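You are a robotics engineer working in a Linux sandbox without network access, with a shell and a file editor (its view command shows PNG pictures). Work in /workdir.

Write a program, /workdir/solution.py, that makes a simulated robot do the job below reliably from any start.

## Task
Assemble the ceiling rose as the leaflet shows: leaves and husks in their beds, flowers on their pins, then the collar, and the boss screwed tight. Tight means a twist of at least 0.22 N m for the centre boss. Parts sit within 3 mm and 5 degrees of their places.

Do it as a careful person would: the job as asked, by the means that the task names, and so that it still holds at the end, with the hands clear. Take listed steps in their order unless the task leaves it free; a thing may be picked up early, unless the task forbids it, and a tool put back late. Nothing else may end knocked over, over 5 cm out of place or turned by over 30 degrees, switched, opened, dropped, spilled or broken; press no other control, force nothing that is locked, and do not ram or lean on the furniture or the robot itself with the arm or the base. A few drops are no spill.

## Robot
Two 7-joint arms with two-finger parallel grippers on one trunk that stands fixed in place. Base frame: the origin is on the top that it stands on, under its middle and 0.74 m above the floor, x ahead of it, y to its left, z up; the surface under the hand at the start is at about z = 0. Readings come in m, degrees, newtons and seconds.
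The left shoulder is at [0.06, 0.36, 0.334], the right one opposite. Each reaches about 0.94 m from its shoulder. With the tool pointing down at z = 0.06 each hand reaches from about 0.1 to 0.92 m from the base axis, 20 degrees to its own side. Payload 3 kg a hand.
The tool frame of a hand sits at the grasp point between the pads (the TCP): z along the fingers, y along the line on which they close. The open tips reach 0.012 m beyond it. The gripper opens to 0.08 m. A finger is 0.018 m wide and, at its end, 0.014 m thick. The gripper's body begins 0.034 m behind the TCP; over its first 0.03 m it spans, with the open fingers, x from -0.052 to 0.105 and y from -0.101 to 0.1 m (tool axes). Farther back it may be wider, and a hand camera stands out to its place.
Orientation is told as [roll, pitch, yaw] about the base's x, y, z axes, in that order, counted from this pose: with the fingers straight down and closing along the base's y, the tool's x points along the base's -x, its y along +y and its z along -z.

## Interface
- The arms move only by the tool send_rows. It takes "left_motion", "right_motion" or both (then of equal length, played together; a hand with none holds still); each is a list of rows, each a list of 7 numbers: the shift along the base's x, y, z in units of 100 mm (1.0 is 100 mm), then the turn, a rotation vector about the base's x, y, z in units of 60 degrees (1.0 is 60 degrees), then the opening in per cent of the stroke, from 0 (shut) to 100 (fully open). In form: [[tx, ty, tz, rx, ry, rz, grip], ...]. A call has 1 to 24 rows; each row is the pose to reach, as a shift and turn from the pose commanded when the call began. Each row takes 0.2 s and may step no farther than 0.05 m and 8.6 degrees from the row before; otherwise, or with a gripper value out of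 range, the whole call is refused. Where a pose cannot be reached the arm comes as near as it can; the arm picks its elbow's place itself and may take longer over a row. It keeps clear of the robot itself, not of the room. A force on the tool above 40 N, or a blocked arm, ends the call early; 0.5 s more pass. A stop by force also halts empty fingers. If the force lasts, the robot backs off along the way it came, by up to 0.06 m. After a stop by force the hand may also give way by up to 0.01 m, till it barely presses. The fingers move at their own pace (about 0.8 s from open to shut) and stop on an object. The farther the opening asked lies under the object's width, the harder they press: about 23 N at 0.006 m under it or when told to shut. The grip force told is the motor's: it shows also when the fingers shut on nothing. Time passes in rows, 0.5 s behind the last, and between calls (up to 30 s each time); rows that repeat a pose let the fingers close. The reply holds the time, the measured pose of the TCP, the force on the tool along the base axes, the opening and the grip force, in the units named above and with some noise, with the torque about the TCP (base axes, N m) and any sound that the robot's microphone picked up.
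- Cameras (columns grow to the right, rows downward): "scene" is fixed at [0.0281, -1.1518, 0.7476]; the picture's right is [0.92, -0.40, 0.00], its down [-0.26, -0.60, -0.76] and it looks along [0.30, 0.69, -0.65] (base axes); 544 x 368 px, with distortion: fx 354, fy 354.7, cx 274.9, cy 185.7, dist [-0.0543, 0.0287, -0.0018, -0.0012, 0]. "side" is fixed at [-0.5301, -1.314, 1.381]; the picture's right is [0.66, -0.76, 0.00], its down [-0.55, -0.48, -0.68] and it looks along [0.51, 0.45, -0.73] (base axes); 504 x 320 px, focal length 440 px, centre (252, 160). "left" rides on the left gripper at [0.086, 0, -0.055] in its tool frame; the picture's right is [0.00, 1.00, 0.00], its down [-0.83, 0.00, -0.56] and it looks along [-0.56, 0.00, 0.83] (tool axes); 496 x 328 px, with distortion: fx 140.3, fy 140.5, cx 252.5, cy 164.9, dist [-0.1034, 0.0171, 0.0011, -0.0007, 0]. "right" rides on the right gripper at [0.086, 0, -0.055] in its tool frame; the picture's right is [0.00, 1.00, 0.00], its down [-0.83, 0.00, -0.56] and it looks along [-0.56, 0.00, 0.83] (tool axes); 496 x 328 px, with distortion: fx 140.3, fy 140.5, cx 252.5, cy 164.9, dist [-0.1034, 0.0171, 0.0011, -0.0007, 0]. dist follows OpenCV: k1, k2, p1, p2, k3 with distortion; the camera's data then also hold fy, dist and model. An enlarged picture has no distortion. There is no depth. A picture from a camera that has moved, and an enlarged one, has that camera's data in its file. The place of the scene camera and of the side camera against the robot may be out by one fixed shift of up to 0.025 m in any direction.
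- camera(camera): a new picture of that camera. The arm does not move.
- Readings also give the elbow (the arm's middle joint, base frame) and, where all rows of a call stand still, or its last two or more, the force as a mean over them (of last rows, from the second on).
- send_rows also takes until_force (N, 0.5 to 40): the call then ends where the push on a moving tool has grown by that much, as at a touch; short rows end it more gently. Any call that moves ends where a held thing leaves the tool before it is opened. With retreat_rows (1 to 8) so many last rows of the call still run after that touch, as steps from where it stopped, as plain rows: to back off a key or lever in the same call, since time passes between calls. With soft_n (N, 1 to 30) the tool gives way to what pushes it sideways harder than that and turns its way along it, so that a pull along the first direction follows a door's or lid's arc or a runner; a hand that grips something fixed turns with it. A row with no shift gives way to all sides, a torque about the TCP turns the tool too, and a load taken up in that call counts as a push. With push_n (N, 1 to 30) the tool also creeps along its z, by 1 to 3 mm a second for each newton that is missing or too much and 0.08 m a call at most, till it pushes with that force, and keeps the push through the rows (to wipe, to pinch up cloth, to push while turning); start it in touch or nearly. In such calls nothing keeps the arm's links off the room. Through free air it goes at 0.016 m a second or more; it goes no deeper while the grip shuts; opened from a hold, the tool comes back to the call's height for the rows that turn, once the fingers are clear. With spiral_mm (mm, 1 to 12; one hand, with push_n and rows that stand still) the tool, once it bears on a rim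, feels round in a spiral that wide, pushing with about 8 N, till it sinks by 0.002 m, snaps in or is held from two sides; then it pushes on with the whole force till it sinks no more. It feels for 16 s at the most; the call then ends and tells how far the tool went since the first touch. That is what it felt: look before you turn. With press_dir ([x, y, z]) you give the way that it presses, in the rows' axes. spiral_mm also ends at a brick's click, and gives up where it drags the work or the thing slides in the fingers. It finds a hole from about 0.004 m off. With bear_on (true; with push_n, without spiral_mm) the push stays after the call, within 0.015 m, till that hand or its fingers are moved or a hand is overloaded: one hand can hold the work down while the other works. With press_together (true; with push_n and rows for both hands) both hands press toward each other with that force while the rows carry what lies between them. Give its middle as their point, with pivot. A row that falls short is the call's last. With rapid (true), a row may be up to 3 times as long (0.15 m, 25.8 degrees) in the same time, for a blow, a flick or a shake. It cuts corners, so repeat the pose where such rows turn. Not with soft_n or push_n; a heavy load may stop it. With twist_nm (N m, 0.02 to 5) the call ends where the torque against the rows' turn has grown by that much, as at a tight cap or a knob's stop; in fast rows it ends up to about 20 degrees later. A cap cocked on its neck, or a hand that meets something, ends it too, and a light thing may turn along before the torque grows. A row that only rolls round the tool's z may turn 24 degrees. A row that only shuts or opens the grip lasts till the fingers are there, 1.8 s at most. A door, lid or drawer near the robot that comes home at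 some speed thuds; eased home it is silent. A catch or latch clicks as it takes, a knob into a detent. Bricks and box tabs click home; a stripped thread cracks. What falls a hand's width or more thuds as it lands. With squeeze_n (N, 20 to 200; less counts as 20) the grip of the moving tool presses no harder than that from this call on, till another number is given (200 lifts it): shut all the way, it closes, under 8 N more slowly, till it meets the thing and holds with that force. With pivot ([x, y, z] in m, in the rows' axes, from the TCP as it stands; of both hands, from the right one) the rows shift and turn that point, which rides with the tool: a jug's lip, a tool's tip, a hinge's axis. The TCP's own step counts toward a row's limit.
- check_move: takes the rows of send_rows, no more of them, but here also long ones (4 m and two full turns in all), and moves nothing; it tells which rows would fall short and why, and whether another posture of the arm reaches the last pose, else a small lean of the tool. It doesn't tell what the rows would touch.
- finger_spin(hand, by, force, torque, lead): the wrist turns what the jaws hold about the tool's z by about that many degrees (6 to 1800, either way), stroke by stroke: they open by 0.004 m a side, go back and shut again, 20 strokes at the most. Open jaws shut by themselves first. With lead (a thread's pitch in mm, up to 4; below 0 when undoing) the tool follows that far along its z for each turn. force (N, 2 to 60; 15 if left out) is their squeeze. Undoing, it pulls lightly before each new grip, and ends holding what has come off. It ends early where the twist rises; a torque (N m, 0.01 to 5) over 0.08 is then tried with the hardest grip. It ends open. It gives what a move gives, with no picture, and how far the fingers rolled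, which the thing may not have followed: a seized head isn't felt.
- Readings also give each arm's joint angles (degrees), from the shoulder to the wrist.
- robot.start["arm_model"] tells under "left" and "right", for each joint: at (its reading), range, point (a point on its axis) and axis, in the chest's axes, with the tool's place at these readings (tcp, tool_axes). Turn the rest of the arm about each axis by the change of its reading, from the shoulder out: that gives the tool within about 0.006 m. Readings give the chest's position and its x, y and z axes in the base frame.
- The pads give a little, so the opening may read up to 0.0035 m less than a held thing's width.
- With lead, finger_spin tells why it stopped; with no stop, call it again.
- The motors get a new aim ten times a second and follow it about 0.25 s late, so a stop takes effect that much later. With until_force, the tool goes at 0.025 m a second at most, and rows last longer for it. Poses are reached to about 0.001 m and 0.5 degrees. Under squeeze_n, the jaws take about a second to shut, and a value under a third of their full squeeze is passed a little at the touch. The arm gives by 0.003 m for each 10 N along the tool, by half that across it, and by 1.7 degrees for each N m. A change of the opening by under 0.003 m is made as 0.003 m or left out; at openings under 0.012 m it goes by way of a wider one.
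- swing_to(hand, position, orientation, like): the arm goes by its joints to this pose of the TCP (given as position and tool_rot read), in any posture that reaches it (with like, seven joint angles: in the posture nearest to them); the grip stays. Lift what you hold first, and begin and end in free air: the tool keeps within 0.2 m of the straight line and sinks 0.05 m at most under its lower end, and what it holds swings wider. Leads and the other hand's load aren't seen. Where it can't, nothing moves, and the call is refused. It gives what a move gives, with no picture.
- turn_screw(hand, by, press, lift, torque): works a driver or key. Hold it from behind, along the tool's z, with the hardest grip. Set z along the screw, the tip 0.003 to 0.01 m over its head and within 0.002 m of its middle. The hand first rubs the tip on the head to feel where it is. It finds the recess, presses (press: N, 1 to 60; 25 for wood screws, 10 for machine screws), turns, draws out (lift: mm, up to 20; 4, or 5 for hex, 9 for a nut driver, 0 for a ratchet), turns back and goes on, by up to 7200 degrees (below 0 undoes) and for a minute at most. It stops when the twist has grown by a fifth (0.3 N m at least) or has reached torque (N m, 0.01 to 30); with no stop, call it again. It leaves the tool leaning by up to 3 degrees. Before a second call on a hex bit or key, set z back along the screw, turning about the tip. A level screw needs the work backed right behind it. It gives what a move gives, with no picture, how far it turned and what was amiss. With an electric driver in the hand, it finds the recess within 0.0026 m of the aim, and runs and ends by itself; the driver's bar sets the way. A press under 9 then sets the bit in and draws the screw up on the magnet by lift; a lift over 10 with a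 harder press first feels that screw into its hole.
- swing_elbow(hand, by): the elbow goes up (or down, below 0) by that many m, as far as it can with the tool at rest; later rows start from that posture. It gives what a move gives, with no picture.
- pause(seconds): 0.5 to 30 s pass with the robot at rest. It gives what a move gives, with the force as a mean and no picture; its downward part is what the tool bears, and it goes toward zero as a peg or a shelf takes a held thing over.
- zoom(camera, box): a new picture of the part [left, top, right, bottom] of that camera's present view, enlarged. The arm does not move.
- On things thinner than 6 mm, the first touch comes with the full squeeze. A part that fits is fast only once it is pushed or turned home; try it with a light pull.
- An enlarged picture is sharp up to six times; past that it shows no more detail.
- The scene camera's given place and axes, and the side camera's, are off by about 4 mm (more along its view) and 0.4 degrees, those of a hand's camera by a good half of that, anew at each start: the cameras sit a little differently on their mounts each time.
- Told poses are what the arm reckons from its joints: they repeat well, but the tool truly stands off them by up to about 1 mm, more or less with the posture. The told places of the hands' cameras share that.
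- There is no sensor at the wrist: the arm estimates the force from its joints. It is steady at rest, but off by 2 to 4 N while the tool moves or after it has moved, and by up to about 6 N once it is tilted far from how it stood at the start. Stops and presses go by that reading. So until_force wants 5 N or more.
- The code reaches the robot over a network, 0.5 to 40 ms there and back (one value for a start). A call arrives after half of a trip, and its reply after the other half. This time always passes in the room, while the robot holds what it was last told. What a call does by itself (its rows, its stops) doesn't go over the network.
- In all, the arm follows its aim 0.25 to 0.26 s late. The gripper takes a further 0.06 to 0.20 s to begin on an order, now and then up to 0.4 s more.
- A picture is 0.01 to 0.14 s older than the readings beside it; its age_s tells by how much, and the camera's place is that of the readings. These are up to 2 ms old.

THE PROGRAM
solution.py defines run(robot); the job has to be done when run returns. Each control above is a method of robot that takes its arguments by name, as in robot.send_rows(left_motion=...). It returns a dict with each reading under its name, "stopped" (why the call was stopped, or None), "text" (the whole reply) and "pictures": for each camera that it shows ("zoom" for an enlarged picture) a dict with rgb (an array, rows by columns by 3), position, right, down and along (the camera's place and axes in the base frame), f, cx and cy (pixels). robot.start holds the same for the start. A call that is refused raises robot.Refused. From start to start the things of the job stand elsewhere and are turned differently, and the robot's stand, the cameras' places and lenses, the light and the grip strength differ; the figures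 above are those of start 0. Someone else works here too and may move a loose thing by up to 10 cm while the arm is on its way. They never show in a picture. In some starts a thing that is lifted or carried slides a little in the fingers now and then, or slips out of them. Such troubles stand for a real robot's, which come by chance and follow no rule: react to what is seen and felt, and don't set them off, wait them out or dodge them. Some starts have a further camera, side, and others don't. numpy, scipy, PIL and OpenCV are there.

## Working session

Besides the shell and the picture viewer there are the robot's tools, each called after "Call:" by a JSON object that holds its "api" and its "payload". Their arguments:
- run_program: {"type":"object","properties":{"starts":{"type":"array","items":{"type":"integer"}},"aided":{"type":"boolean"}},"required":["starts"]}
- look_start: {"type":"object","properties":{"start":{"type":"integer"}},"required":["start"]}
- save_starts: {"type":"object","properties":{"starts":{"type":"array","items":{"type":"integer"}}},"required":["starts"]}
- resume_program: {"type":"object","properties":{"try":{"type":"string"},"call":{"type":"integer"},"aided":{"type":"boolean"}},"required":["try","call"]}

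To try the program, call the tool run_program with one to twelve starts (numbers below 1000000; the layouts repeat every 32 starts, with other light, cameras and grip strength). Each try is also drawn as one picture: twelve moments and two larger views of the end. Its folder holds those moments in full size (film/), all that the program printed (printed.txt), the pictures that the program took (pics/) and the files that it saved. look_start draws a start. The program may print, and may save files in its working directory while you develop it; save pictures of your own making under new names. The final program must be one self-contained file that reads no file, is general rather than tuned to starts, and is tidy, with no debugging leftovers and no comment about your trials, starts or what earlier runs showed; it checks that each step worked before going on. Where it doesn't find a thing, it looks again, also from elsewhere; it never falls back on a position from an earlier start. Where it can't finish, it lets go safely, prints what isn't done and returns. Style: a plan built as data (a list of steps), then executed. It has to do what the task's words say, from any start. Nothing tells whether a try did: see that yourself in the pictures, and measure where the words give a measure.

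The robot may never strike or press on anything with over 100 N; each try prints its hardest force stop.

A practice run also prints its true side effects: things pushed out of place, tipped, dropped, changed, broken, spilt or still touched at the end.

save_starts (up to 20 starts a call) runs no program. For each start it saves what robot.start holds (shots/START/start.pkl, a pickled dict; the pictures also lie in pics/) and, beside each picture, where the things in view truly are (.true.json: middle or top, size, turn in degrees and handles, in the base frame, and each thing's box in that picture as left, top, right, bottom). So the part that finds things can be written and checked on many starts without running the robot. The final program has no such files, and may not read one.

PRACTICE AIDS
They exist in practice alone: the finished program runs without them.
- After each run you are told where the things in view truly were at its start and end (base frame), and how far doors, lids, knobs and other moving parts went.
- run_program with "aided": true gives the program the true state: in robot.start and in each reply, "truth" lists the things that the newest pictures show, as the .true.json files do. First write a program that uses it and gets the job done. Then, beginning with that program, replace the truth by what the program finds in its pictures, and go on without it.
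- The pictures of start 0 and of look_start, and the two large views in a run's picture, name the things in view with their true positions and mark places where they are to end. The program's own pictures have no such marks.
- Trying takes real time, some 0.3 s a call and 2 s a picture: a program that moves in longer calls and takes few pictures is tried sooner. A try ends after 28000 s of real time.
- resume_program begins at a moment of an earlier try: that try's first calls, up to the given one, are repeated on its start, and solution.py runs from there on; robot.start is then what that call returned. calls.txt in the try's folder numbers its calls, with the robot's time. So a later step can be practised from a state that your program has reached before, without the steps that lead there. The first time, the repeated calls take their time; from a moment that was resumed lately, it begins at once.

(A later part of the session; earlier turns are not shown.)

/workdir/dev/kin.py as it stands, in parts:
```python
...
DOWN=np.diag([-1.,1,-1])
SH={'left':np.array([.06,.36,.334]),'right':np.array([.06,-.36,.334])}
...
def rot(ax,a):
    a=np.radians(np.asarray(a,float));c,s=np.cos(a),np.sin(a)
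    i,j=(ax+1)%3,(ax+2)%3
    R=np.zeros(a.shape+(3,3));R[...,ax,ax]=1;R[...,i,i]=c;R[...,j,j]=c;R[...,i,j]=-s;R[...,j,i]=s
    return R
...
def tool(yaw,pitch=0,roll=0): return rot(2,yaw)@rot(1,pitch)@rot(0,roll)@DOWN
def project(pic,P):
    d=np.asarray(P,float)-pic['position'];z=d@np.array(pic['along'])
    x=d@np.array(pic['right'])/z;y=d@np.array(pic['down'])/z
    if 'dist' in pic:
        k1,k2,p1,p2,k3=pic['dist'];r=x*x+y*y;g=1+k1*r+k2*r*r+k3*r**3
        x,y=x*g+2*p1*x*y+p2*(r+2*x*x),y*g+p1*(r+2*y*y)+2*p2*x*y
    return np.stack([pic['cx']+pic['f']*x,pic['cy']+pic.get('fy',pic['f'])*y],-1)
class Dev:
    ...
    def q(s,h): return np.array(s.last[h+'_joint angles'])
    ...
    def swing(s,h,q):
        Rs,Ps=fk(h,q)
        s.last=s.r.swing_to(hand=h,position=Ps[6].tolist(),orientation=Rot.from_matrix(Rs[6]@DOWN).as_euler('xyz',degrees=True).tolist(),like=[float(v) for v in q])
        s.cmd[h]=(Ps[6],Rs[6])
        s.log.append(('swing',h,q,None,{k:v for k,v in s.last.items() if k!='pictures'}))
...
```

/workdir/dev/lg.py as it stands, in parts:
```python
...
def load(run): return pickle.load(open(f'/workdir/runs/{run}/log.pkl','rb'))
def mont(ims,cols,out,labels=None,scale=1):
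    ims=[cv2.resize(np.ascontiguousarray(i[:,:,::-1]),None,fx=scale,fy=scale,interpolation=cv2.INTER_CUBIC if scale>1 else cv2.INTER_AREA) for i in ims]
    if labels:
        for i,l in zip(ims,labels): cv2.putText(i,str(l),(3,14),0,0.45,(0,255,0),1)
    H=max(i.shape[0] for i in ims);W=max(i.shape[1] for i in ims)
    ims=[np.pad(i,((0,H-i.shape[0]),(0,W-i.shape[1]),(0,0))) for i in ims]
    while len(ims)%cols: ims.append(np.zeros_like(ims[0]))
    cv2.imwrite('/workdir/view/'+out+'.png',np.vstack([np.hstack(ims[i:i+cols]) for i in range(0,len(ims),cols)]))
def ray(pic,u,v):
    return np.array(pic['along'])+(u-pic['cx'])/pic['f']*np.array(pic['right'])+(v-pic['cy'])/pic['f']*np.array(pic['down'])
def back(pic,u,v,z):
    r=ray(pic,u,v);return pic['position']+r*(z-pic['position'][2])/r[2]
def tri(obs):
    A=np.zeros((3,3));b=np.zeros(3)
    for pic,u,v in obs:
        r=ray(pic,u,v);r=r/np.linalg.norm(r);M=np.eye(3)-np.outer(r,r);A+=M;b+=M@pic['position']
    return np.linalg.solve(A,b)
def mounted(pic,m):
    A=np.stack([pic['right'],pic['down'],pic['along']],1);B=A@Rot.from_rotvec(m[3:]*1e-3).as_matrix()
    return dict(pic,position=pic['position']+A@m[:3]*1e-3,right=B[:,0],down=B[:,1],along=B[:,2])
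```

View /workdir/view/a.png

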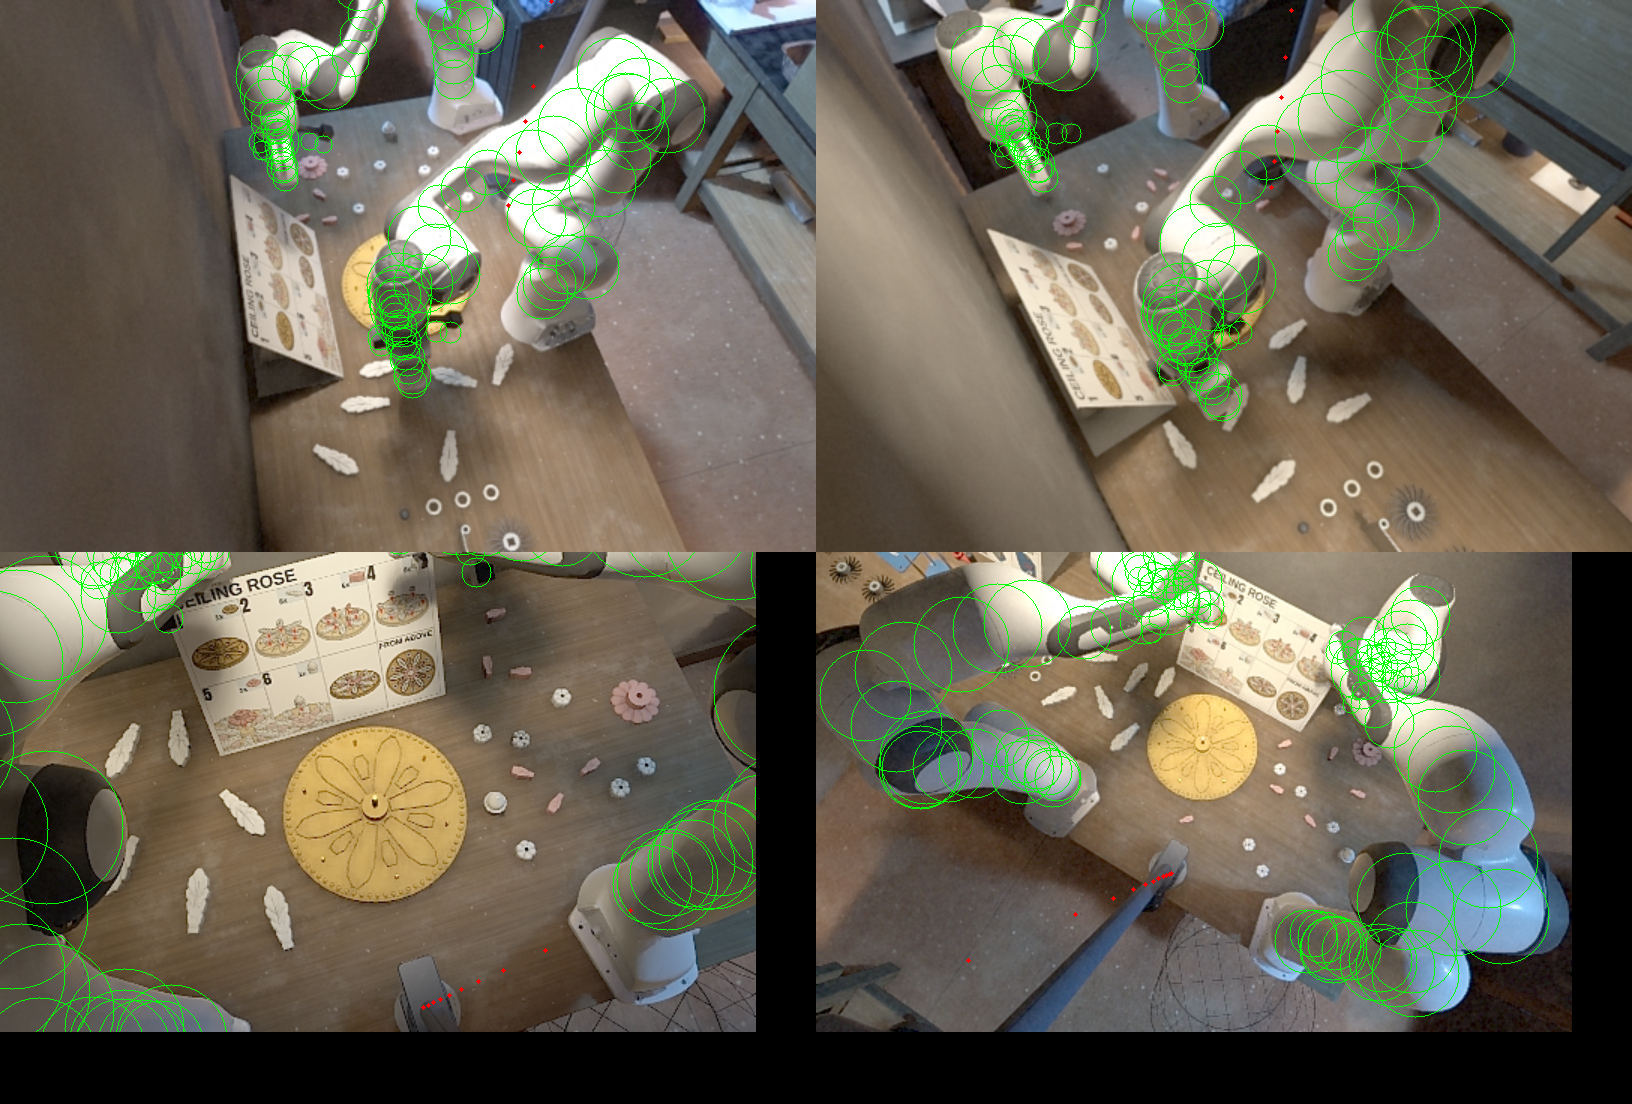

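```bash
cd /workdir/dev && python3 - <<'E'
from lg import *
np.set_printoptions(suppress=True,precision=3)
def P(s,c): return pickle.load(open(f'../shots/{s}/start.pkl','rb'))['pictures'][c]
def und(pic,u,v):
    u,v=u/1.5,v/1.5
    if 'dist' not in pic: return u,v
    K=np.array([[pic['f'],0,pic['cx']],[0,pic['fy'],pic['cy']],[0,0,1]])
    x,y=cv2.undistortPoints(np.array([[[u,v]]],float),K,pic['dist'])[0,0];return pic['cx']+pic['f']*x,pic['cy']+pic['f']*y
def onplane(p,u,v,ax,val): r=ray(p,u,v);return p['position']+r*(val-p['position'][ax])/r[ax]
p=P(19,'side');C=np.array([.334,-.021,0])
print('leaflet',[back(p,*und(p,u,v-552),0)-C for u,v in ((221,756),(445,694))])
print('base',[back(p,*und(p,u,v-552),0.005)-[.06,-.36,0] for u,v in ((570,912),(585,867),(612,862),(628,1003),(690,990))])
print('bar',[back(p,*und(p,u,v-552),0.07) for u,v in ((398,963),(430,956),(460,1005),(395,1010))])
p=P(2,'scene');C=np.array([.331,.201,0]);b=back(p,*und(p,343,377),0);print(b-C,onplane(p,*und(p,256,349),1,b[1])-C,[back(p,*und(p,*q),0)-C for q in((250,403),(252,420),(260,540),(434,506),(491,492),(404,513),(511,541))])
print('lbase',[back(p,*und(p,u,v),0.005)-[.06,.36,0] for u,v in ((501,315),(512,338),(545,349),(593,322))])
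p=P(12,'scene');C=np.array([.341,.19,0]);b=back(p,*und(p,1175-816,405),0);print(b-C,onplane(p,*und(p,1080-816,407),1,b[1])-C)
p=P(9,'side');print('pole',[onplane(p,*und(p,u-816,v-552),1,0) for u,v in ((1160,885),(1030,1020))])
p=P(2,'scene');print('pole',[onplane(p,*und(p,u,v),1,0) for u,v in ((555,90),(585,5))])
p=P(30,'scene');print('pole',[onplane(p,*und(p,u*1.5,(v-736)*1.5),1,0) for u,v in ((143,898),(100,805),(174,903),(174,910),(168,925),(160,942))])
L=load('005_start26');Z=[e[3] for e in L if e[0]=='zoom']
p=mounted(Z[54],np.array([-0.35,2.75,0.05,0.04,4.42,0.35]))
print('hand',[((onplane(p,u,v,1,y)-[.35,-.25,.3])@DOWN) for u,v,y in ((157,94,-.235),(135,107,-.235),(151,130,-.235),(174,113,-.235),(215,140,-.25),(297,90,-.232),(300,128,-.232),(245,22,-.2))])
p=mounted(Z[59],np.array([-0.35,2.75,0.05,0.04,4.42,0.35]))
print('finger',[((onplane(p,u-992,v-328,1,-.241)-[.35,-.25,.3])@tool(90)*1e3).round(1) for u,v in ((1175,356),(1214,356),(1256,356),(1295,356),(1298,405),(1258,405),(1330,455),(1333,484),(1290,484))])
E
```

```text
leaflet [array([0.178, 0.23 , 0.   ]), array([ 0.177, -0.194,  0.   ])]
base [array([0.009, 0.084, 0.005]), array([0.071, 0.031, 0.005]), array([ 0.066, -0.016,  0.005]), array([-0.149,  0.053,  0.005]), array([-0.16 , -0.048,  0.005])]
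bar [array([0.071, 0.021, 0.07 ]), array([ 0.066, -0.028,  0.07 ]), array([-0.013, -0.047,  0.07 ]), array([0.008, 0.046, 0.07 ])]
[0.19  0.187 0.   ] [0.338 0.187 0.216] [array([0.401, 0.202, 0.   ]), array([0.401, 0.242, 0.   ]), array([0.409, 0.492, 0.   ]), array([0.059, 0.507, 0.   ]), array([-0.062,  0.507,  0.   ]), array([0.121, 0.506, 0.   ]), array([-0.072,  0.607,  0.   ])]
lbase [array([ 0.065, -0.04 ,  0.005]), array([0.059, 0.025, 0.005]), array([-0.007,  0.07 ,  0.005]), array([-0.144,  0.03 ,  0.005])]
[0.203 0.19  0.   ] [0.348 0.19  0.261]
pole [array([-0.022,  0.   ,  0.241]), array([-0.084,  0.   ,  0.839])]
pole [array([-0.054,  0.   ,  0.381]), array([-0.073,  0.   ,  0.582])]
pole [array([-0.027,  0.   ,  0.131]), array([-0.063,  0.   ,  0.404]), array([0.059, 0.   , 0.113]), array([0.054, 0.   , 0.087]), array([0.025, 0.   , 0.029]), array([-0.015,  0.   , -0.043])]
hand [array([ 0.089,  0.015, -0.049]), array([ 0.108,  0.015, -0.061]), array([ 0.09 ,  0.015, -0.081]), array([ 0.07 ,  0.015, -0.066]), array([ 0.031,  0.   , -0.09 ]), array([-0.051,  0.018, -0.046]), array([-0.051,  0.018, -0.079]), array([0.001, 0.05 , 0.014])]
finger [array([-9. , 22.8, 11. ]), array([-9. ,  8.5, 11. ]), array([-9. , -6.9, 10.9]), array([ -9. , -21.2,  10.9]), array([ -9. , -21.6,  -6.8]), array([-9. , -7.4, -6.7]), array([ -9. , -32.1, -23.9]), array([ -9. , -32.6, -33.4]), array([ -9. , -17.9, -33.3])]
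```

```bash
cd /workdir && cat > dev/exp3.py <<'E'
def run(robot):
    d=Dev(robot);h='right';rng=np.random.default_rng(1);out=[]
    def probe(h,P0,P1,R):
        p0,R0=d.cmd[h];rv=Rot.from_matrix(R@R0.T).as_rotvec(degrees=True);Ps=np.linspace(P0,P1,24)
        try: rep=robot.check_move(**{h+'_motion':[[*((P-p0)*10).tolist(),*(rv/60).tolist(),60] for P in Ps]})
        except robot.Refused as e: print(e);return
        out.append((h,{k:d.q(k) for k in SH},Ps,R,rep['text']))
    try:
        d.swing('left',[-20,-20,0,130,0,70,-20])
        for a in (0,-60,-100,60):
            d.swing(h,[a,-20,0,135,0,65,0])
            for i in range(45):
                az=a+rng.uniform(-20,20);u=rot(2,az)[:,0];z=rng.choice([.015,.015,.06,.12])
                R=tool(az+rng.uniform(-50,50),rng.uniform(35,65),rng.choice([0,0,rng.uniform(-20,20)]))
                B=SH[h]*[1,1,0]+[0,0,z];probe(h,B+u*.22,B+u*.07,R)
        d.swing(h,[-60,-20,0,135,0,65,0])
        h='left'
        for j7 in (0,-90,-180):
            d.swing(h,[50,0,0,115,0,65,j7])
            for i in range(30):
                B=np.array([[.06,-.36,0],[0,0,0]][i%2])+[0,0,rng.choice([.015,.015,.06,.12])];u=rot(2,rng.uniform(-20,100))[:,0]
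                R=rot(2,-80)@rot(1,-rng.choice([0,20]))@rot(2,80)@tool(-70+j7+rng.uniform(-45,45))
                probe(h,B+u*.24,B+u*.06,R)
    finally: pickle.dump(out,open('log.pkl','wb'))
E
cat dev/kin.py dev/exp3.py > solution.py
```

```text
(no output)
```

Call:
{"api": "run_program", "payload": {"starts": [29]}}

```text
start 29: the program ran to its end; ended at 32 s after 279 calls; force stops 0; side effects: none; picture: runs/007_start29/film.png
truly, at the start (base frame, m): rose backplate middle [0.289, -0.219, 0.041], turned 0.0 degrees; long plaster leaf middle [0.225, 0.007, 0.01], turned 6.0 degrees; small plaster husk middle [0.294, -0.414, 0.011], turned -4.0 degrees; plaster flower middle [0.202, -0.615, 0.008], turned 119.0 degrees; long plaster leaf middle [0.205, 0.137, 0.01], turned 101.0 degrees; small plaster husk middle [0.246, -0.512, 0.011], turned -12.0 degrees; plaster flower middle [0.208, -0.425, 0.008], turned -177.0 degrees; long plaster leaf middle [0.348, 0.215, 0.01], turned -90.0 degrees; small plaster husk middle [0.445, -0.418, 0.011], turned -172.0 degrees; plaster flower middle [0.102, -0.463, 0.008], turned 87.0 degrees; long plaster leaf middle [0.434, 0.006, 0.01], turned -3.0 degrees; small plaster husk middle [0.492, -0.286, 0.011], turned 59.0 degrees; plaster flower middle [0.469, -0.485, 0.008], turned -62.0 degrees; long plaster leaf middle [0.555, 0.076, 0.01], turned -170.0 degrees; small plaster husk middle [0.463, -0.612, 0.011], turned -67.0 degrees; plaster flower middle [0.433, -0.72, 0.008], turned -86.0 degrees
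truly, at the end (base frame, m): rose backplate middle [0.289, -0.219, 0.041], turned 0.0 degrees; long plaster leaf middle [0.225, 0.007, 0.01], turned 6.0 degrees; small plaster husk middle [0.294, -0.414, 0.011], turned -4.0 degrees; plaster flower middle [0.202, -0.615, 0.008], turned 119.0 degrees; long plaster leaf middle [0.205, 0.137, 0.01], turned 101.0 degrees; small plaster husk middle [0.246, -0.512, 0.011], turned -12.0 degrees; plaster flower middle [0.208, -0.425, 0.008], turned -177.0 degrees; long plaster leaf middle [0.348, 0.215, 0.01], turned -90.0 degrees; small plaster husk middle [0.445, -0.418, 0.011], turned -172.0 degrees; plaster flower middle [0.102, -0.463, 0.008], turned 87.0 degrees; long plaster leaf middle [0.434, 0.006, 0.01], turned -3.0 degrees; small plaster husk middle [0.492, -0.286, 0.011], turned 59.0 degrees; plaster flower middle [0.469, -0.485, 0.008], turned -62.0 degrees; long plaster leaf middle [0.555, 0.076, 0.01], turned -170.0 degrees; small plaster husk middle [0.463, -0.612, 0.011], turned -67.0 degrees; plaster flower middle [0.433, -0.72, 0.008], turned -86.0 degrees
```

```bash
cd /workdir/dev; cat > orc.py <<'E'
from lg import *
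import re,collections
np.set_printoptions(suppress=True,precision=1,linewidth=170)
O=load('007_start29')
print(collections.Counter(re.sub(r'-?[\d.]+','#',(re.search(r'\(row \d+: ([^;]*)',o[4]) or [0,o[4]])[1]) for o in O))
print([o[4] for o in O if 'short' in o[4]][3])
rows=[]
for h,qs,Ps,R,t in O:
    m=re.search(r'\(row (\d+): ([^;]*); short by ([\d.]+)',t)
    if not m or 'meet' not in m[2] or int(m[1])==1: continue
    k=int(m[1])-1;P=(Ps[k]+Ps[k-1])/2;pole=abs(Ps[-1,1])<.15
    B=np.zeros(3) if pole else np.array([.06,-.36,0])
    def near(c,r):
        W=P+np.array(c)@R.T-B;rad=np.hypot(W[:,0],W[:,1]);i=rad.argmin();return (rad[i]-r)*1e3,W[i,2]*1e3,np.degrees(np.arctan2(W[i,1],W[i,0]))
    c=[near([[.089,0,-.064]],.02),near(np.linspace([0,-.078,-.058],[0,.078,-.058],15),.026),near([[0,.031,.002],[0,-.031,.002],[0,.04,-.028],[0,-.04,-.028]],.011),near([[0,0,-.26]],.049),near([[-.036,0,-.064]],.022)]
    i=np.argmin([x[0] for x in c]);rows.append((pole,i,c[i][1],c[i][0],c[i][2]))
rows.sort()
for pole in (0,1):
  for i,n in enumerate(['cam','body','finger','wrist','box']):
    print('pole' if pole else 'base',n,' '.join(f'z{r[2]:.0f}/a{r[4]:.0f}:{r[3]:.0f}' for r in rows if r[0]==pole and r[1]==i))
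E
python3 orc.py
```

```text
Counter({"the arm would meet the robot's body": 215, 'joint # at its end (# is at the shoulder)': 27, 'joint #, # at its end (# is at the shoulder)': 13, 'the arm would meet the other arm': 11, 'every row is in reach': 2, 'the arm is stretched': 1, 'joint #, #, # at its end (# is at the shoulder)': 1})
right hand would fall short: row 18, 19, 20, 21, 22, 23, 24 (row 18: the arm would meet the robot's body; short by 0.005 m and 0.0 degrees; no clear posture reaches the last pose from here)
base cam z79/a87:96 z104/a40:99 z105/a69:100 z116/a47:103 z118/a42:103 z119/a-117:101 z120/a-45:86 z120/a-49:90 z120/a-66:98 z120/a-87:82 z120/a-74:85 z121/a54:97 z121/a-2:96 z121/a-10:94 z121/a14:100 z121/a-88:89 z121/a-80:86 z121/a39:97 z122/a-16:95 z122/a1:97 z122/a-60:88 z122/a-56:89 z122/a-62:85 z122/a-67:86 z122/a41:96 z122/a8:96 z123/a-0:101 z123/a-90:86 z123/a-84:97 z123/a36:98 z123/a-101:100 z123/a-61:90 z123/a1:96 z124/a-78:102 z124/a-109:121 z124/a-103:79 z124/a-99:121 z124/a-18:96 z124/a60:100 z124/a-53:87 z124/a16:95 z124/a-69:84 z124/a-59:86 z125/a-53:90 z125/a-56:88 z125/a-15:94 z125/a49:100 z164/a62:101 z164/a38:65 z164/a12:64 z165/a-87:75 z166/a-113:79 z166/a-6:87 z167/a12:70 z167/a-64:71 z167/a-110:106 z168/a46:99 z168/a48:90 z168/a78:90 z169/a68:91 z169/a-5:84 z169/a-115:104 z169/a-62:84 z169/a75:98 z170/a-113:130 z225/a-109:98 z225/a-46:77 z226/a-6:74 z227/a-60:66 z227/a1:68 z227/a43:101 z227/a-68:71 z228/a-75:88 z228/a62:106 z228/a-109:76 z228/a51:107 z228/a-111:78 z229/a-72:66 z229/a64:108 z229/a-112:94 z229/a-108:114 z229/a-69:88 z229/a-105:108 z229/a-17:100 z229/a10:106 z230/a-5:102 z230/a-62:91 z230/a80:92
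base body z35/a82:106 z50/a0:104 z59/a-120:116 z73/a-24:96 z73/a84:97 z73/a45:101 z73/a63:105 z73/a61:105 z73/a50:109 z73/a24:109 z74/a-22:115 z78/a-27:101 z82/a82:101 z84/a24:102 z84/a-16:108 z84/a21:103 z108/a-11:102 z118/a73:97 z118/a77:99 z118/a40:101 z118/a101:102 z118/a-12:107 z134/a42:101 z134/a117:102 z136/a102:102 z140/a35:108 z141/a23:102 z178/a23:101 z178/a55:127 z191/a14:67
base finger z9/a-39:85 z10/a-38:84 z10/a-59:79 z11/a-50:69 z12/a28:94 z13/a-24:83 z14/a-2:84 z14/a17:95 z14/a20:91 z14/a-122:133 z14/a-72:79 z14/a-66:86 z14/a-25:91 z14/a17:97 z14/a-7:93 z14/a-70:85 z14/a63:94 z14/a8:90 z14/a3:93 z14/a75:146 z14/a-94:77 z14/a54:89 z14/a36:81 z14/a-108:86 z14/a-18:91 z14/a83:80 z14/a-8:91 z14/a-82:73 z16/a-125:121 z18/a-4:89 z19/a-28:98 z19/a-69:89 z54/a57:110 z57/a-69:102 z57/a-94:101 z59/a-87:102 z59/a61:107 z59/a-8:106 z59/a21:114 z59/a64:107 z59/a59:110 z59/a78:104 z59/a-3:103 z59/a-34:105 z59/a-126:134 z59/a-47:108 z59/a45:114 z59/a56:105 z59/a-86:97 z59/a-90:89 z61/a-119:125 z61/a-98:97 z62/a-75:94 z62/a84:104 z63/a-82:93 z64/a60:101 z66/a59:108 z114/a-60:103 z114/a55:118 z115/a61:112 z119/a39:118 z119/a34:115 z119/a92:103 z119/a-53:106 z119/a6:102 z119/a-81:102 z119/a-114:118 z119/a2:112 z119/a-5:101 z119/a-3:107 z119/a-96:96 z119/a-104:99 z119/a-84:100 z119/a-20:100 z121/a-13:101 z121/a-36:104 z122/a-66:90 z122/a-8:99
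base wrist 
base box z72/a34:103 z79/a2:94 z80/a50:97 z84/a66:103 z123/a47:105 z124/a91:92 z131/a33:101 z177/a12:123 z184/a83:93 z184/a50:129 z184/a47:134
pole cam 
pole body z59/a36:52 z64/a50:49 z73/a-7:40 z73/a19:44 z111/a26:24 z112/a31:26 z123/a-5:12 z167/a36:1 z178/a54:4 z182/a0:2
pole finger 
pole wrist z275/a-6:31 z275/a6:31
pole box z75/a23:55 z78/a11:54 z124/a7:6
```

```bash
cd /workdir/dev && cat > shp.py <<'E'
from ba import *
L=load('005_start26');Z0=[e[3] for e in L if e[0]=='zoom']
mR=np.array([1.7,1.5,1.9,4,-3.3,1.4]);mL=np.array([-0.35,2.75,0.05,0.04,4.42,0.35])
Z=[mounted(z,mR if i<47 else mL) for i,z in enumerate(Z0)]
def plane(pic,o,ex,ey,xr,yr,res):
    X,Y=np.meshgrid(np.arange(*xr,res),np.arange(yr[1],yr[0],-res))
    uv=project(pic,o+(X[...,None]*ex+Y[...,None]*ey)*1e-3).astype(np.float32)
    im=cv2.remap(pic['rgb'],uv[...,0],uv[...,1],cv2.INTER_CUBIC);im=(255*np.clip(im/np.percentile(im,99.5),0,1)**.8).astype(np.uint8)
    for x in range(-100,101,5):
        for y in range(-100,101,5):
            cv2.circle(im,(int(round((x-xr[0])/res)),int(round((yr[1]-y)/res))),2 if x%10==0 and y%10==0 else 1,(255,0,0) if x==0 or y==0 else (0,255,255),-1)
    return im
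def top(i,c,yaw,z,xr,yr,res): R=rot(2,yaw);return plane(Z[i],np.r_[c,z],R[:,0],R[:,1],xr,yr,res)
def side(i,c,xr,yr,res):
    d=np.r_[c,0]-Z[i]['position'];d[2]=0;d/=np.linalg.norm(d);return plane(Z[i],np.r_[c,0],np.cross(d,[0,0,1]),np.array([0,0,1.]),xr,yr,res)
if __name__=='__main__':
    print('flower hole',tri([(Z[32],236,163),(Z[33],240,181),(Z[34],244,186)])*1e3)
    print('collar hole',tri([(Z[37],254,159),(Z[38],243,168),(Z[39],244,194)])*1e3)
    print('boss tip',tri([(Z[42],262,134),(Z[43],240,190),(Z[44],244,260)])*1e3)
    print('husk mid',tri([(Z[27],236,159),(Z[28],237,189),(Z[30],238,184)])*1e3)
    print('husk corner',tri([(Z[27],334,211),(Z[28],350,155),(Z[30],261,268)])*1e3,tri([(Z[27],161,44),(Z[28],123,148),(Z[30],277,60)])*1e3)
    print('leaf mid',tri([(Z[47],248,168),(Z[48],247,173),(Z[50],245,174)])*1e3)
    print('leaf corner',tri([(Z[47],62,135),(Z[48],228,277),(Z[50],98,145)])*1e3,tri([(Z[47],62,135),(Z[48],267,277),(Z[50],98,145)])*1e3)
    a=top(47,[.416,.375],75,.012,(-60,60),(-25,25),.1)
    b=np.hstack([top(27,[.482,-.259],-125,.018,(-25,25),(-20,20),.1),top(32,[.415,-.532],174,.012,(-20,20),(-20,20),.1),top(42,[.595,-.399],0,.022,(-15,15),(-20,20),.1)])
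    mont([np.vstack([a,b])],1,'a')
E
python3 shp.py
```

```text
flower hole [ 415.01 -532.3    15.65]
collar hole [ 526.58 -500.13   25.38]
boss tip [ 588.92 -394.33   48.78]
husk mid [ 481.77 -259.25   22.76]
husk corner [ 489.48 -241.63   17.92] [ 466.15 -271.3    18.89]
leaf mid [416.22 374.56  20.38]
leaf corner [395.01 326.35  14.16] [400.65 321.96   8.36]
```

View /workdir/view/a.png

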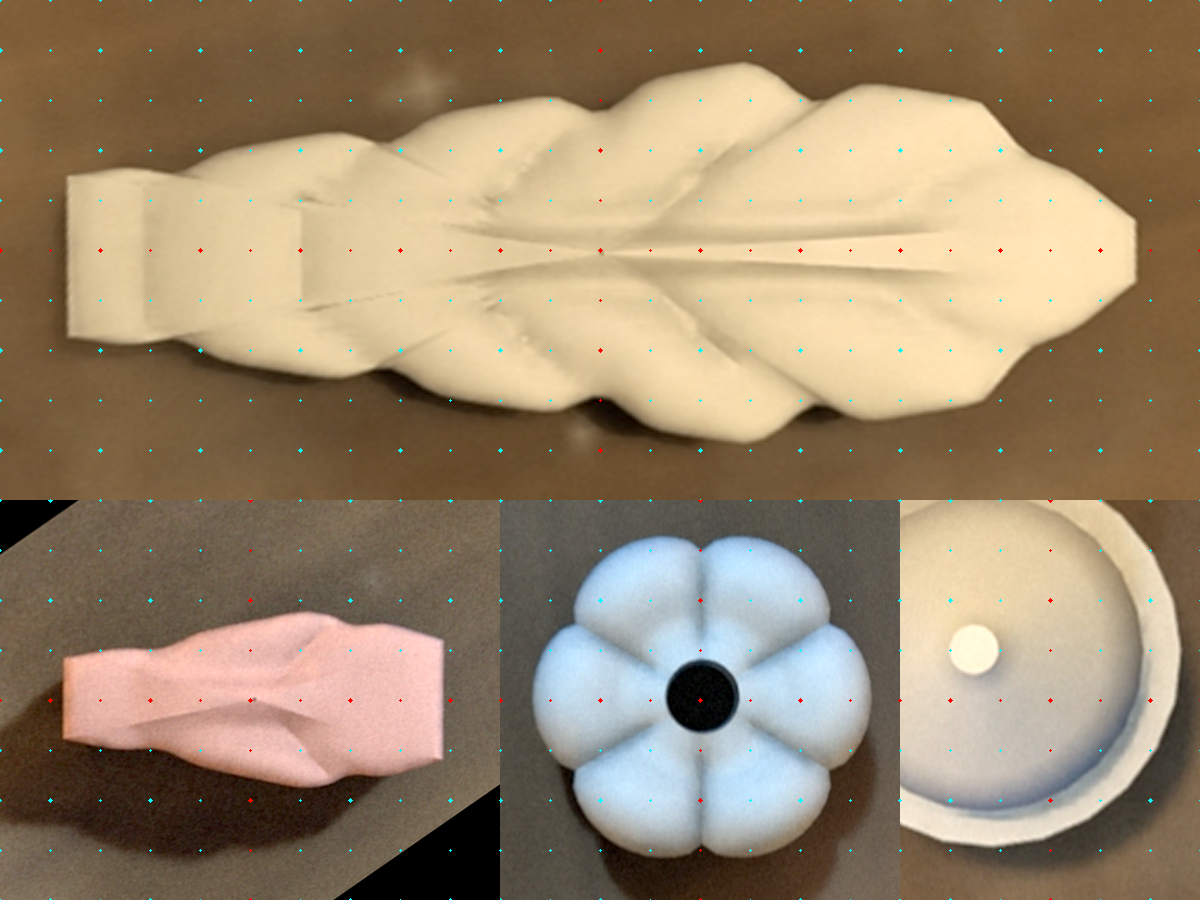

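```bash
cd /workdir/dev && python3 - <<'E'
from shp import *
cams,x=pickle.load(open('plate_cams.pkl','rb'))
for i in cams: Z[i]=cams[i]
C=np.array([.3554,-.0649])
a=np.hstack([side(44,[.5889,-.3943],(-25,25),(-10,55),.125),side(39,[.5266,-.5001],(-45,45),(-20,45),.125),side(34,[.415,-.5323],(-20,20),(-20,45),.125)])
u=rot(2,-60)[:2,0]
b=np.hstack([side(21,C,(-25,25),(5,70),.125),top(37,[.5266,-.5001],0,.006,(-45,45),(-20,45),.125),side(19,C+u*.126,(-10,10),(0,65),.125),side(13,C+u*.126,(-10,10),(0,65),.125)])
mont([np.vstack([a,b])],1,'a')
Rh=rot(2,-60)
print((tri([(Z[13],195,146),(Z[19],174,246)])-np.r_[C,0])@Rh*1e3)
for i,uv in ((13,(0,153)),(13,(96,0)),(13,(40,70)),(15,(120,70)),(15,(120,82)),(15,(120,95)),(15,(120,35))):
    print(i,uv,[round(np.linalg.norm(back(Z[i],*uv,z)[:2]-C)*1e3,1) for z in (0,.012,.015,.018,.021)])
E
```

```text
[123.38   0.11  38.85]
13 (0, 153) [np.float64(166.8), np.float64(159.5), np.float64(157.7), np.float64(155.9), np.float64(154.1)]
13 (96, 0) [np.float64(163.6), np.float64(157.4), np.float64(155.8), np.float64(154.3), np.float64(152.7)]
13 (40, 70) [np.float64(165.5), np.float64(158.8), np.float64(157.1), np.float64(155.4), np.float64(153.8)]
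15 (120, 70) [np.float64(150.5), np.float64(154.4), np.float64(155.6), np.float64(156.8), np.float64(158.1)]
15 (120, 82) [np.float64(148.5), np.float64(152.2), np.float64(153.4), np.float64(154.7), np.float64(156.0)]
15 (120, 95) [np.float64(146.2), np.float64(149.9), np.float64(151.1), np.float64(152.3), np.float64(153.6)]
15 (120, 35) [np.float64(156.7), np.float64(160.6), np.float64(161.8), np.float64(163.0), np.float64(164.3)]
```

View /workdir/view/a.png

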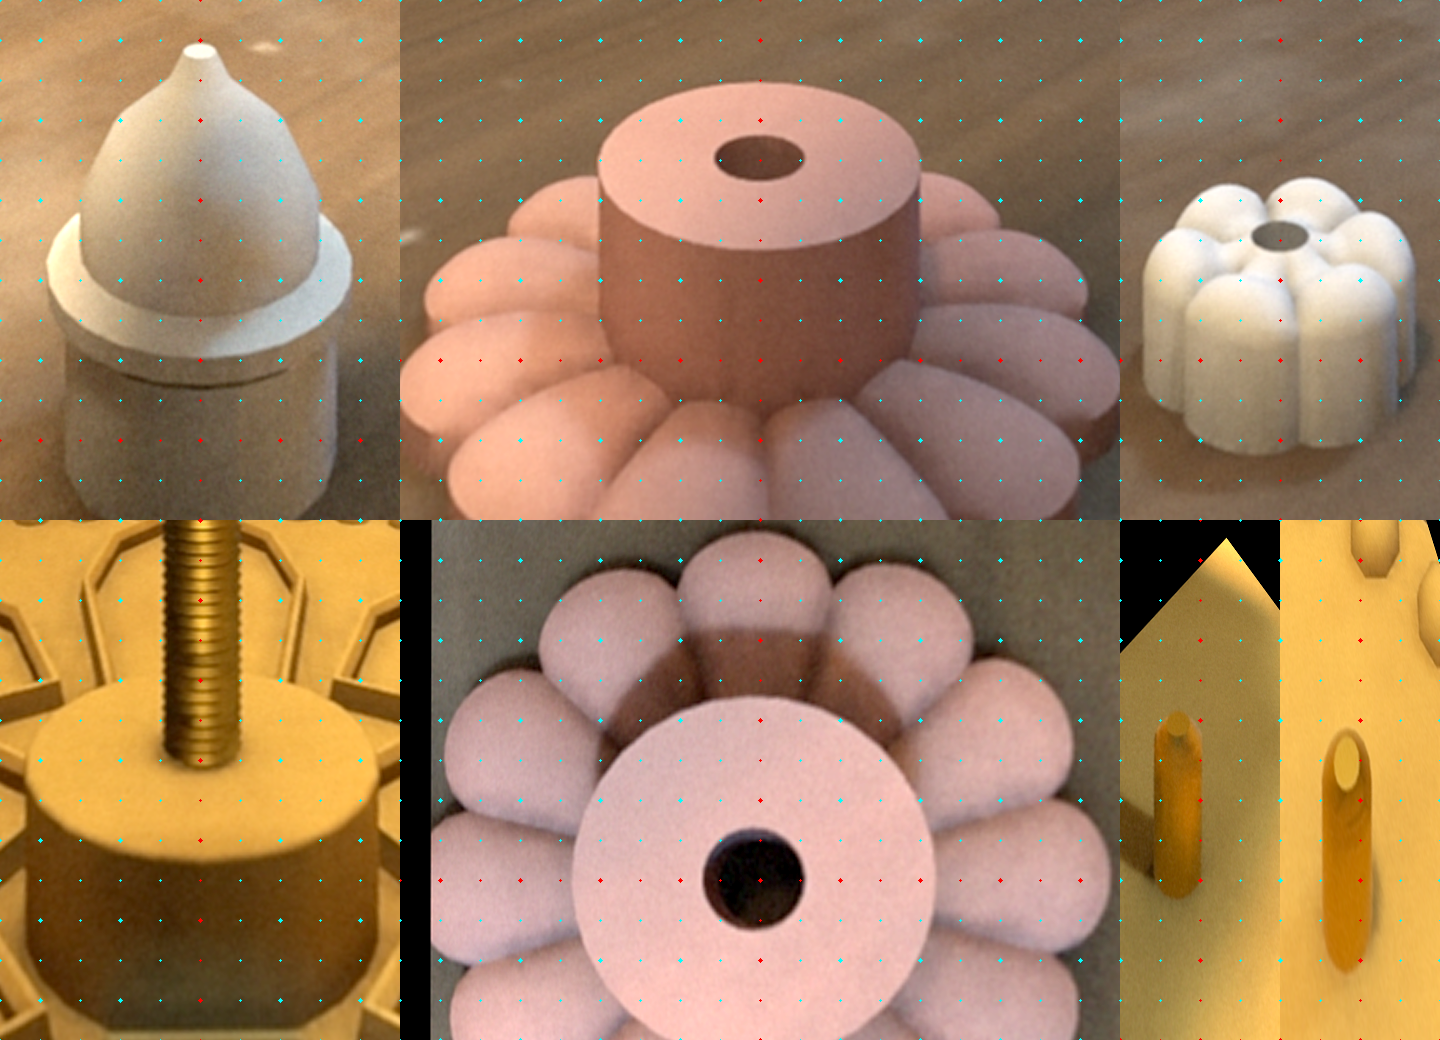

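```bash
mkdir -p /workdir/dev/src && cd /workdir/dev && cat > src/10_base.py <<'E'
"""Assemble the ceiling rose: leaves, husks, flowers, collar and boss.

The job is a list of steps (make_plan) that run() carries out in order. Things
are found with the hand cameras by fitting their outlines to the pictures, and
the arms move along paths that are checked against all that has been seen.
Lengths are in metres and angles in degrees, unless a table says millimetres.
A pose is a 4 x 4 matrix in the base frame.
"""
from dataclasses import dataclass, field
from itertools import product

import cv2
import numpy as np
from scipy.optimize import least_squares
from scipy.spatial.transform import Rotation

MM = 0.001


class Setback(Exception):
    """An attempt has failed in a way that another attempt may make good."""


# ------------------------------------------------------------------ geometry

def rot(axis, degrees):
    """Rotation matrices about axis 0, 1 or 2, for one angle or an array."""
    angle = np.radians(np.asarray(degrees, float))
    i, j = (axis + 1) % 3, (axis + 2) % 3
    matrix = np.zeros(angle.shape + (3, 3))
    matrix[..., axis, axis] = 1
    matrix[..., i, i] = matrix[..., j, j] = np.cos(angle)
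    matrix[..., j, i] = np.sin(angle)
    matrix[..., i, j] = -np.sin(angle)
    return matrix


def frame(position=(0, 0, 0), axes=np.eye(3)):
    pose = np.eye(4)
    pose[:3, :3], pose[:3, 3] = axes, position
    return pose


def inverse(pose):
    return frame(-pose[:3, :3].T @ pose[:3, 3], pose[:3, :3].T)


def carry(pose, points):
    """Points given in a pose's own frame, in the frame that the pose is in."""
    return np.asarray(points, float) @ pose[:3, :3].T + pose[:3, 3]


def raised(pose, height):
    return frame((0, 0, height)) @ pose


def spun(pose, degrees):
    return pose @ frame(axes=rot(2, degrees))


def nudged(pose, step):
    """A pose after a step in its own axes: a shift (mm) and a turn (degrees)."""
    return pose @ frame(step[:3] * MM, cv2.Rodrigues(np.radians(step[3:]))[0])


def step_between(pose, other):
    """The step that nudges one pose to the other."""
    change = inverse(pose) @ other
    turn = Rotation.from_matrix(change[:3, :3]).as_rotvec(degrees=True)
    return np.r_[change[:3, 3] / MM, turn]


def heading(vector):
    return np.degrees(np.arctan2(vector[1], vector[0]))


def length(vectors):
    return np.linalg.norm(vectors, axis=-1)


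def unit(vectors):
    return vectors / np.maximum(length(vectors), 1e-12)[..., None]


def apart(pose, other):
    """How far two poses are from each other, seen from above."""
    return length(pose[:2, 3] - other[:2, 3])


def tilt(pose):
    return np.degrees(np.arccos(np.clip(pose[2, 2], -1, 1)))


E
cat > src/20_shapes.py <<'E'
# ------------------------------------------------------------------- the kit
# A part's frame is in the middle of its underside. Its surface is a stack of
# rings with equally many points. The tables of this section are in mm.

def blade(edge):
    """A leaf-like part from rows of x, half width, edge height, rib height."""
    edge = np.array(edge, float)
    half = np.concatenate([np.linspace(a, b, int((b[0] - a[0]) / 3) + 1, endpoint=False)
                           for a, b in zip(edge, edge[1:])] + [edge[-1:]])
    across = np.array([[1, share, 1, 1] for share in (-0.6, -0.2, 0.2, 0.6)])
    x, y, side, rib = np.concatenate([half * [1, -1, 1, 1], edge[-1] * across,
                                      half[::-1], edge[0] * across[::-1]]).T
    rings = [(0, 0 * side), (1, 0 * side), (1, side / 3), (1, side * 2 / 3), (1, side),
             (0.6, 0.3 * side + 0.7 * rib), (0, rib)]
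    return np.array([np.c_[x, y * share, z] for share, z in rings]) * MM


def rosette(petals, rings):
    """A round part from rows of radius, height, and what both lose between petals."""
    angle = np.radians(np.arange(0, 360, 5.0))
    swell = np.abs(np.cos(petals * angle / 2))
    notch = 1 - swell ** 0.7
    return np.array([np.c_[(r - dr * notch) * np.cos(angle), (r - dr * notch) * np.sin(angle),
                           z - dz * notch] for r, z, dr, dz in rings]) * MM


E
cat > src/30_view.py <<'E'
# ------------------------------------------------------------------ pictures

def outline(view, surface, pose):
    """Points of a surface that lie on its outline in a view.

    Gives the points (in the part's frame), their outward normals in the
    picture, and the mask of the part.
    """
    grid = view.project(carry(pose, surface))
    ahead = np.roll(grid, -1, axis=1)
    quads = np.stack([grid[:-1], ahead[:-1], ahead[1:], grid[1:]], axis=2)
    a, b = quads[:, :, 2] - quads[:, :, 0], quads[:, :, 3] - quads[:, :, 1]
    facing = a[..., 0] * b[..., 1] < a[..., 1] * b[..., 0]
    mask = view.fill(quads[facing])
    side = facing.astype(int)
    around, upward = side[1:] - side[:-1], np.roll(side, 1, axis=1) - side
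    points = np.concatenate([(surface + np.roll(surface, -1, axis=1))[1:-1][around != 0],
                             (surface[1:] + surface[:-1])[upward != 0]]) / 2
    runs = np.concatenate([((ahead - grid)[1:-1] * around[..., None])[around != 0],
                           ((grid[1:] - grid[:-1]) * upward[..., None])[upward != 0]])
    normals = unit(runs[:, ::-1] * [-1, 1])
    beyond = view.project(carry(pose, points)) + 2 * normals
    outer = (sample(mask, beyond, outside=1) < 0.5) & (length(runs) > 0.7)
    return points[outer], normals[outer], mask


def sample(image, pixels, outside=0):
    """An image's values at pixel places of any array shape."""
    places = np.asarray(pixels, np.float32)
    flat = places.reshape(-1, 2)
    padded = np.resize(flat, (len(flat) // 1024 + 1, 1024, 2))
    values = cv2.remap(image.astype(np.float32, copy=False), padded, None, cv2.INTER_LINEAR,
                       borderValue=(outside,) * 4)
    return values.reshape((-1,) + image.shape[2:])[:len(flat)].reshape(places.shape[:-1] + image.shape[2:])


E
cat > shapefit.py <<'E'
import shp,pickle
from lg import mont
for f in ('10_base','20_shapes','30_view'): exec(open(f'src/{f}.py').read())
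np.set_printoptions(suppress=True,precision=1,linewidth=170)
class V:
    def __init__(s,p):
        s.rgb=p['rgb'];s.f=p['f'];s.c=np.array([p['cx'],p['cy']]);s.pose=frame(p['position'],np.c_[p['right'],p['down'],p['along']])
        s.im=cv2.GaussianBlur(s.rgb.astype(np.float32),(0,0),.8)
    def project(s,P): c=carry(inverse(s.pose),P);return s.c+s.f*c[...,:2]/c[...,2:]
    def fill(s,polys):
        m=np.zeros(s.rgb.shape[:2],np.uint8)
        for q in np.round(polys*16).astype(np.int32): cv2.fillConvexPoly(m,q,1,8,4)
        return m
leaf=[(x,w,13.5,r) for x,w,r in [(-53,8.1,14),(-46,8.8,14),(-42,8.1,14),(-36,10.4,15),(-26,12.2,17),(-21.5,11.2,17),(-14,14.4,18),(-4.5,15.6,19),(0,14.3,20),(6,17.6,20),(15,19,20),(21,15.2,19),(26.5,16.7,19),(38,15,17),(42.5,10,16),(47,7.8,15),(53,3.2,14)]]
husk=[(x,w,18.5,r) for x,w,r in [(-19,4.1,18.5),(-13,5,20),(-9.5,4.9,21),(-3,7.4,22),(6,8.8,22),(9.5,7.5,21),(13,7.5,20),(19,6,18.5)]]
flower=[(0,0,0,0),(16.8,0,2.2,0),(16.8,4,2.2,0),(16.8,8,2.2,0),(16.8,13,2.2,1),(15.5,15.5,2,2),(12,17.3,1.5,3),(8,17.3,1,2),(0,15.6,0,0)]
collar=[(0,0,0,0),(44,0,7,0),(44,5,7,0),(40,7,6,2),(20,7,0,2),(20,13,0,0),(20,19,0,0),(20,25.4,0,0),(0,25.4,0,0)]
boss=[(r,z,0,0) for r,z in [(0,0),(17,0),(17,6),(17,12),(17,18),(19,18),(19,22),(15,22),(15,27),(13.3,33),(10,40),(4,45),(2.2,48.8),(0,48.8)]]
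ims=[]
for name,tab,make,idx,c,yaw in (('leaf',leaf,blade,range(47,54),[.4162,.3747],75),('husk',husk,blade,range(27,32),[.4818,-.2592],-125),('flower',flower,lambda t:rosette(6,t),range(32,37),[.415,-.5323],174),('collar',collar,lambda t:rosette(12,t),range(37,42),[.5266,-.5001],1),('boss',boss,lambda t:rosette(0,t),range(42,47),[.5889,-.3943],0)):
    tab=np.array(tab,float);Vs=[V(shp.Z[i]) for i in idx];n=tab.size;S0=make(tab)
    B=np.array([(make(tab+np.eye(n)[k].reshape(tab.shape)*1e-3*(1 if not(make is blade and k%4==0) else 0))-S0)/1e-3 for k in range(n)])
    if make is not blade:
        B[0]=B[1]=B[2]=B[3]=B[5]=B[7]=0;B[-4]=B[-2]=0
    x=np.zeros(n+3+3*len(Vs));p0=frame([*c,0],rot(2,yaw))
    def pose(x,k): return frame(x[n+3+3*k:n+6+3*k]*MM)@nudged(p0,np.r_[x[n:n+2],0,0,0,x[n+2]])
    for reach in (8,6,4,3,3,2.5):
        S=S0+np.tensordot(x[:n],B,1);obs=[]
        allp=lambda S:np.concatenate([(S+np.roll(S,-1,axis=-2))[...,1:-1,:,:].reshape(S.shape[:-3]+(-1,3)),(S[...,1:,:,:]+S[...,:-1,:,:]).reshape(S.shape[:-3]+(-1,3))],-2)/2
        A=allp(S);A0=allp(S0);AB=allp(B)
        for k,v in enumerate(Vs):
            P,N,mask=outline(v,S,pose(x,k));ii=length(P[:,None]-A[None]).argmin(1);uv=v.project(carry(pose(x,k),P));s=np.arange(-reach,reach+.01,.25)
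            q=uv[:,None]+s[:,None]*N[:,None];a,b=sample(v.im,q+.7*N[:,None]),sample(v.im,q-.7*N[:,None]);g=length(a-b)
            j=g.argmax(1);ok=(j>0)&(j<len(s)-1)&(g.max(1)>4)
            obs.append((A0[ii][ok],AB[:,ii][:,ok],(uv+s[j,None]*N)[ok],N[ok]))
        def f(y): return np.concatenate([((v.project(carry(pose(y,k),o[0]+np.tensordot(y[:n],o[1],1)))-o[2])*o[3]).sum(1) for k,(v,o) in enumerate(zip(Vs,obs))]+[y[:n]*.4,np.repeat(y[n+3:],20)*.5])
        r=least_squares(f,x,loss='soft_l1',f_scale=.4,max_nfev=10);x=r.x
    print(name,np.median(abs(r.fun[:sum(len(o[0]) for o in obs)])),x[n:]);print([tuple(r) for r in (tab+x[:n].reshape(tab.shape)).round(1).tolist()])
    for k in (1,2):
        v=Vs[k];im=(255*(v.rgb/255.)**.7).astype(np.uint8);P,N,mask=outline(v,S,pose(x,k))
        for (u,w),nn in zip(v.project(carry(pose(x,k),P)),N): cv2.line(im,(int(round(u)),int(round(w))),(int(round(u+4*nn[0])),int(round(w+4*nn[1]))),(0,255,0))
        ims.append(im[:,95:400])
mont(ims[::2]+ims[1::2],5,'a')
E
time python3 shapefit.py
```

```text
leaf 0.26234753019317353 [-0.1 -0.1  0.3  0.1  0.3 -0.1 -0.3 -0.1 -0.5  0.1  0.   0.1  0.   0.1 -0.2  0.3 -0.1 -0.4 -0.2  0.  -0.3  0.1 -0.3  0.3]
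[(-53.0, 8.0, 13.2, 14.0), (-46.0, 8.6, 14.7, 13.4), (-42.0, 8.2, 13.1, 18.3), (-36.0, 10.8, 13.7, 18.6), (-26.0, 12.2, 13.5, 18.1), (-21.5, 10.9, 14.5, 18.3), (-14.0, 14.4, 13.8, 19.8), (-4.5, 15.6, 13.4, 18.8), (0.0, 13.8, 13.6, 19.6), (6.0, 17.6, 13.7, 20.8), (15.0, 18.9, 14.0, 19.2), (21.0, 14.9, 13.8, 19.7), (26.5, 16.8, 13.9, 20.2), (38.0, 14.7, 13.6, 16.9), (42.5, 9.4, 13.3, 17.3), (47.0, 7.7, 13.7, 16.2), (53.0, 3.1, 13.7, 13.5)]
husk 0.34446464528441767 [ 0.1  0.1 -0.2  0.1  0.  -0.2 -0.  -0.1 -0.5 -0.   0.5 -0.4 -0.  -0.  -0.7 -0.1 -0.4 -0.5]
[(-19.0, 4.0, 18.7, 18.5), (-13.0, 5.0, 19.0, 20.3), (-9.5, 4.9, 18.7, 21.3), (-3.0, 7.3, 19.0, 22.3), (6.0, 8.8, 18.8, 21.8), (9.5, 7.5, 18.0, 21.7), (13.0, 7.6, 19.5, 21.6), (19.0, 5.9, 17.7, 18.5)]
flower 0.2114373701031814 [ 0.   0.1 -0.  -0.2  0.1  0.1  0.2  0.1 -0.2  0.   0.2 -0.4 -0.1 -0.2  0.1 -0.  -0.3 -0.3]
[(0.0, 0.0, 0.0, 0.0), (17.1, 0.0, 2.2, -0.0), (17.0, 4.0, 2.1, 0.0), (17.1, 9.5, 2.2, -0.2), (16.9, 12.5, 2.2, 0.6), (15.6, 15.2, 1.4, 2.6), (13.9, 16.6, 1.5, 2.9), (8.0, 17.3, 1.0, 2.0), (-0.0, 15.6, 0.0, 0.0)]
collar 0.22680385144332027 [-0.2 -0.   0.2  0.3 -0.2 -0.1  0.1  0.2 -0.2 -0.2  0.6 -0.5  0.1 -0.3 -0.3 -0.3 -0.3 -0.3]
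[(0.0, 0.0, 0.0, 0.0), (43.7, -0.0, 5.4, 0.0), (43.9, 5.7, 5.4, -0.4), (40.0, 7.0, 6.0, 2.0), (20.0, 7.0, 0.0, 2.0), (20.0, 13.0, -0.0, -0.0), (20.0, 19.0, -0.0, 0.0), (20.0, 26.3, -0.0, 0.0), (0.0, 25.4, -0.0, 0.0)]
boss 0.2053131550531317 [-0.1 -0.1  3.3  0.1  0.   0.   0.   0.1 -0.   0.2  0.2 -0.4 -0.  -0.2  0.1 -0.3 -0.2 -0.3]
[(0.0, 0.0, 0.0, 0.0), (16.8, 0.0, 0.0, -0.0), (17.2, 4.0, -0.0, 0.0), (16.7, 12.0, 0.0, 0.0), (17.1, 18.0, -0.0, -0.0), (18.6, 19.4, 0.0, -0.0), (19.0, 23.0, 0.0, 0.0), (15.0, 22.0, 0.0, -0.0), (17.0, 24.8, -0.0, 0.0), (14.8, 31.5, 0.0, -0.0), (10.9, 39.2, 0.0, -0.0), (4.0, 45.1, 0.0, -0.0), (2.1, 49.0, 0.0, -0.0), (-0.0, 48.8, -0.0, 0.0)]
real	0m12.399s
user	0m18.318s
sys	0m0.383s
```

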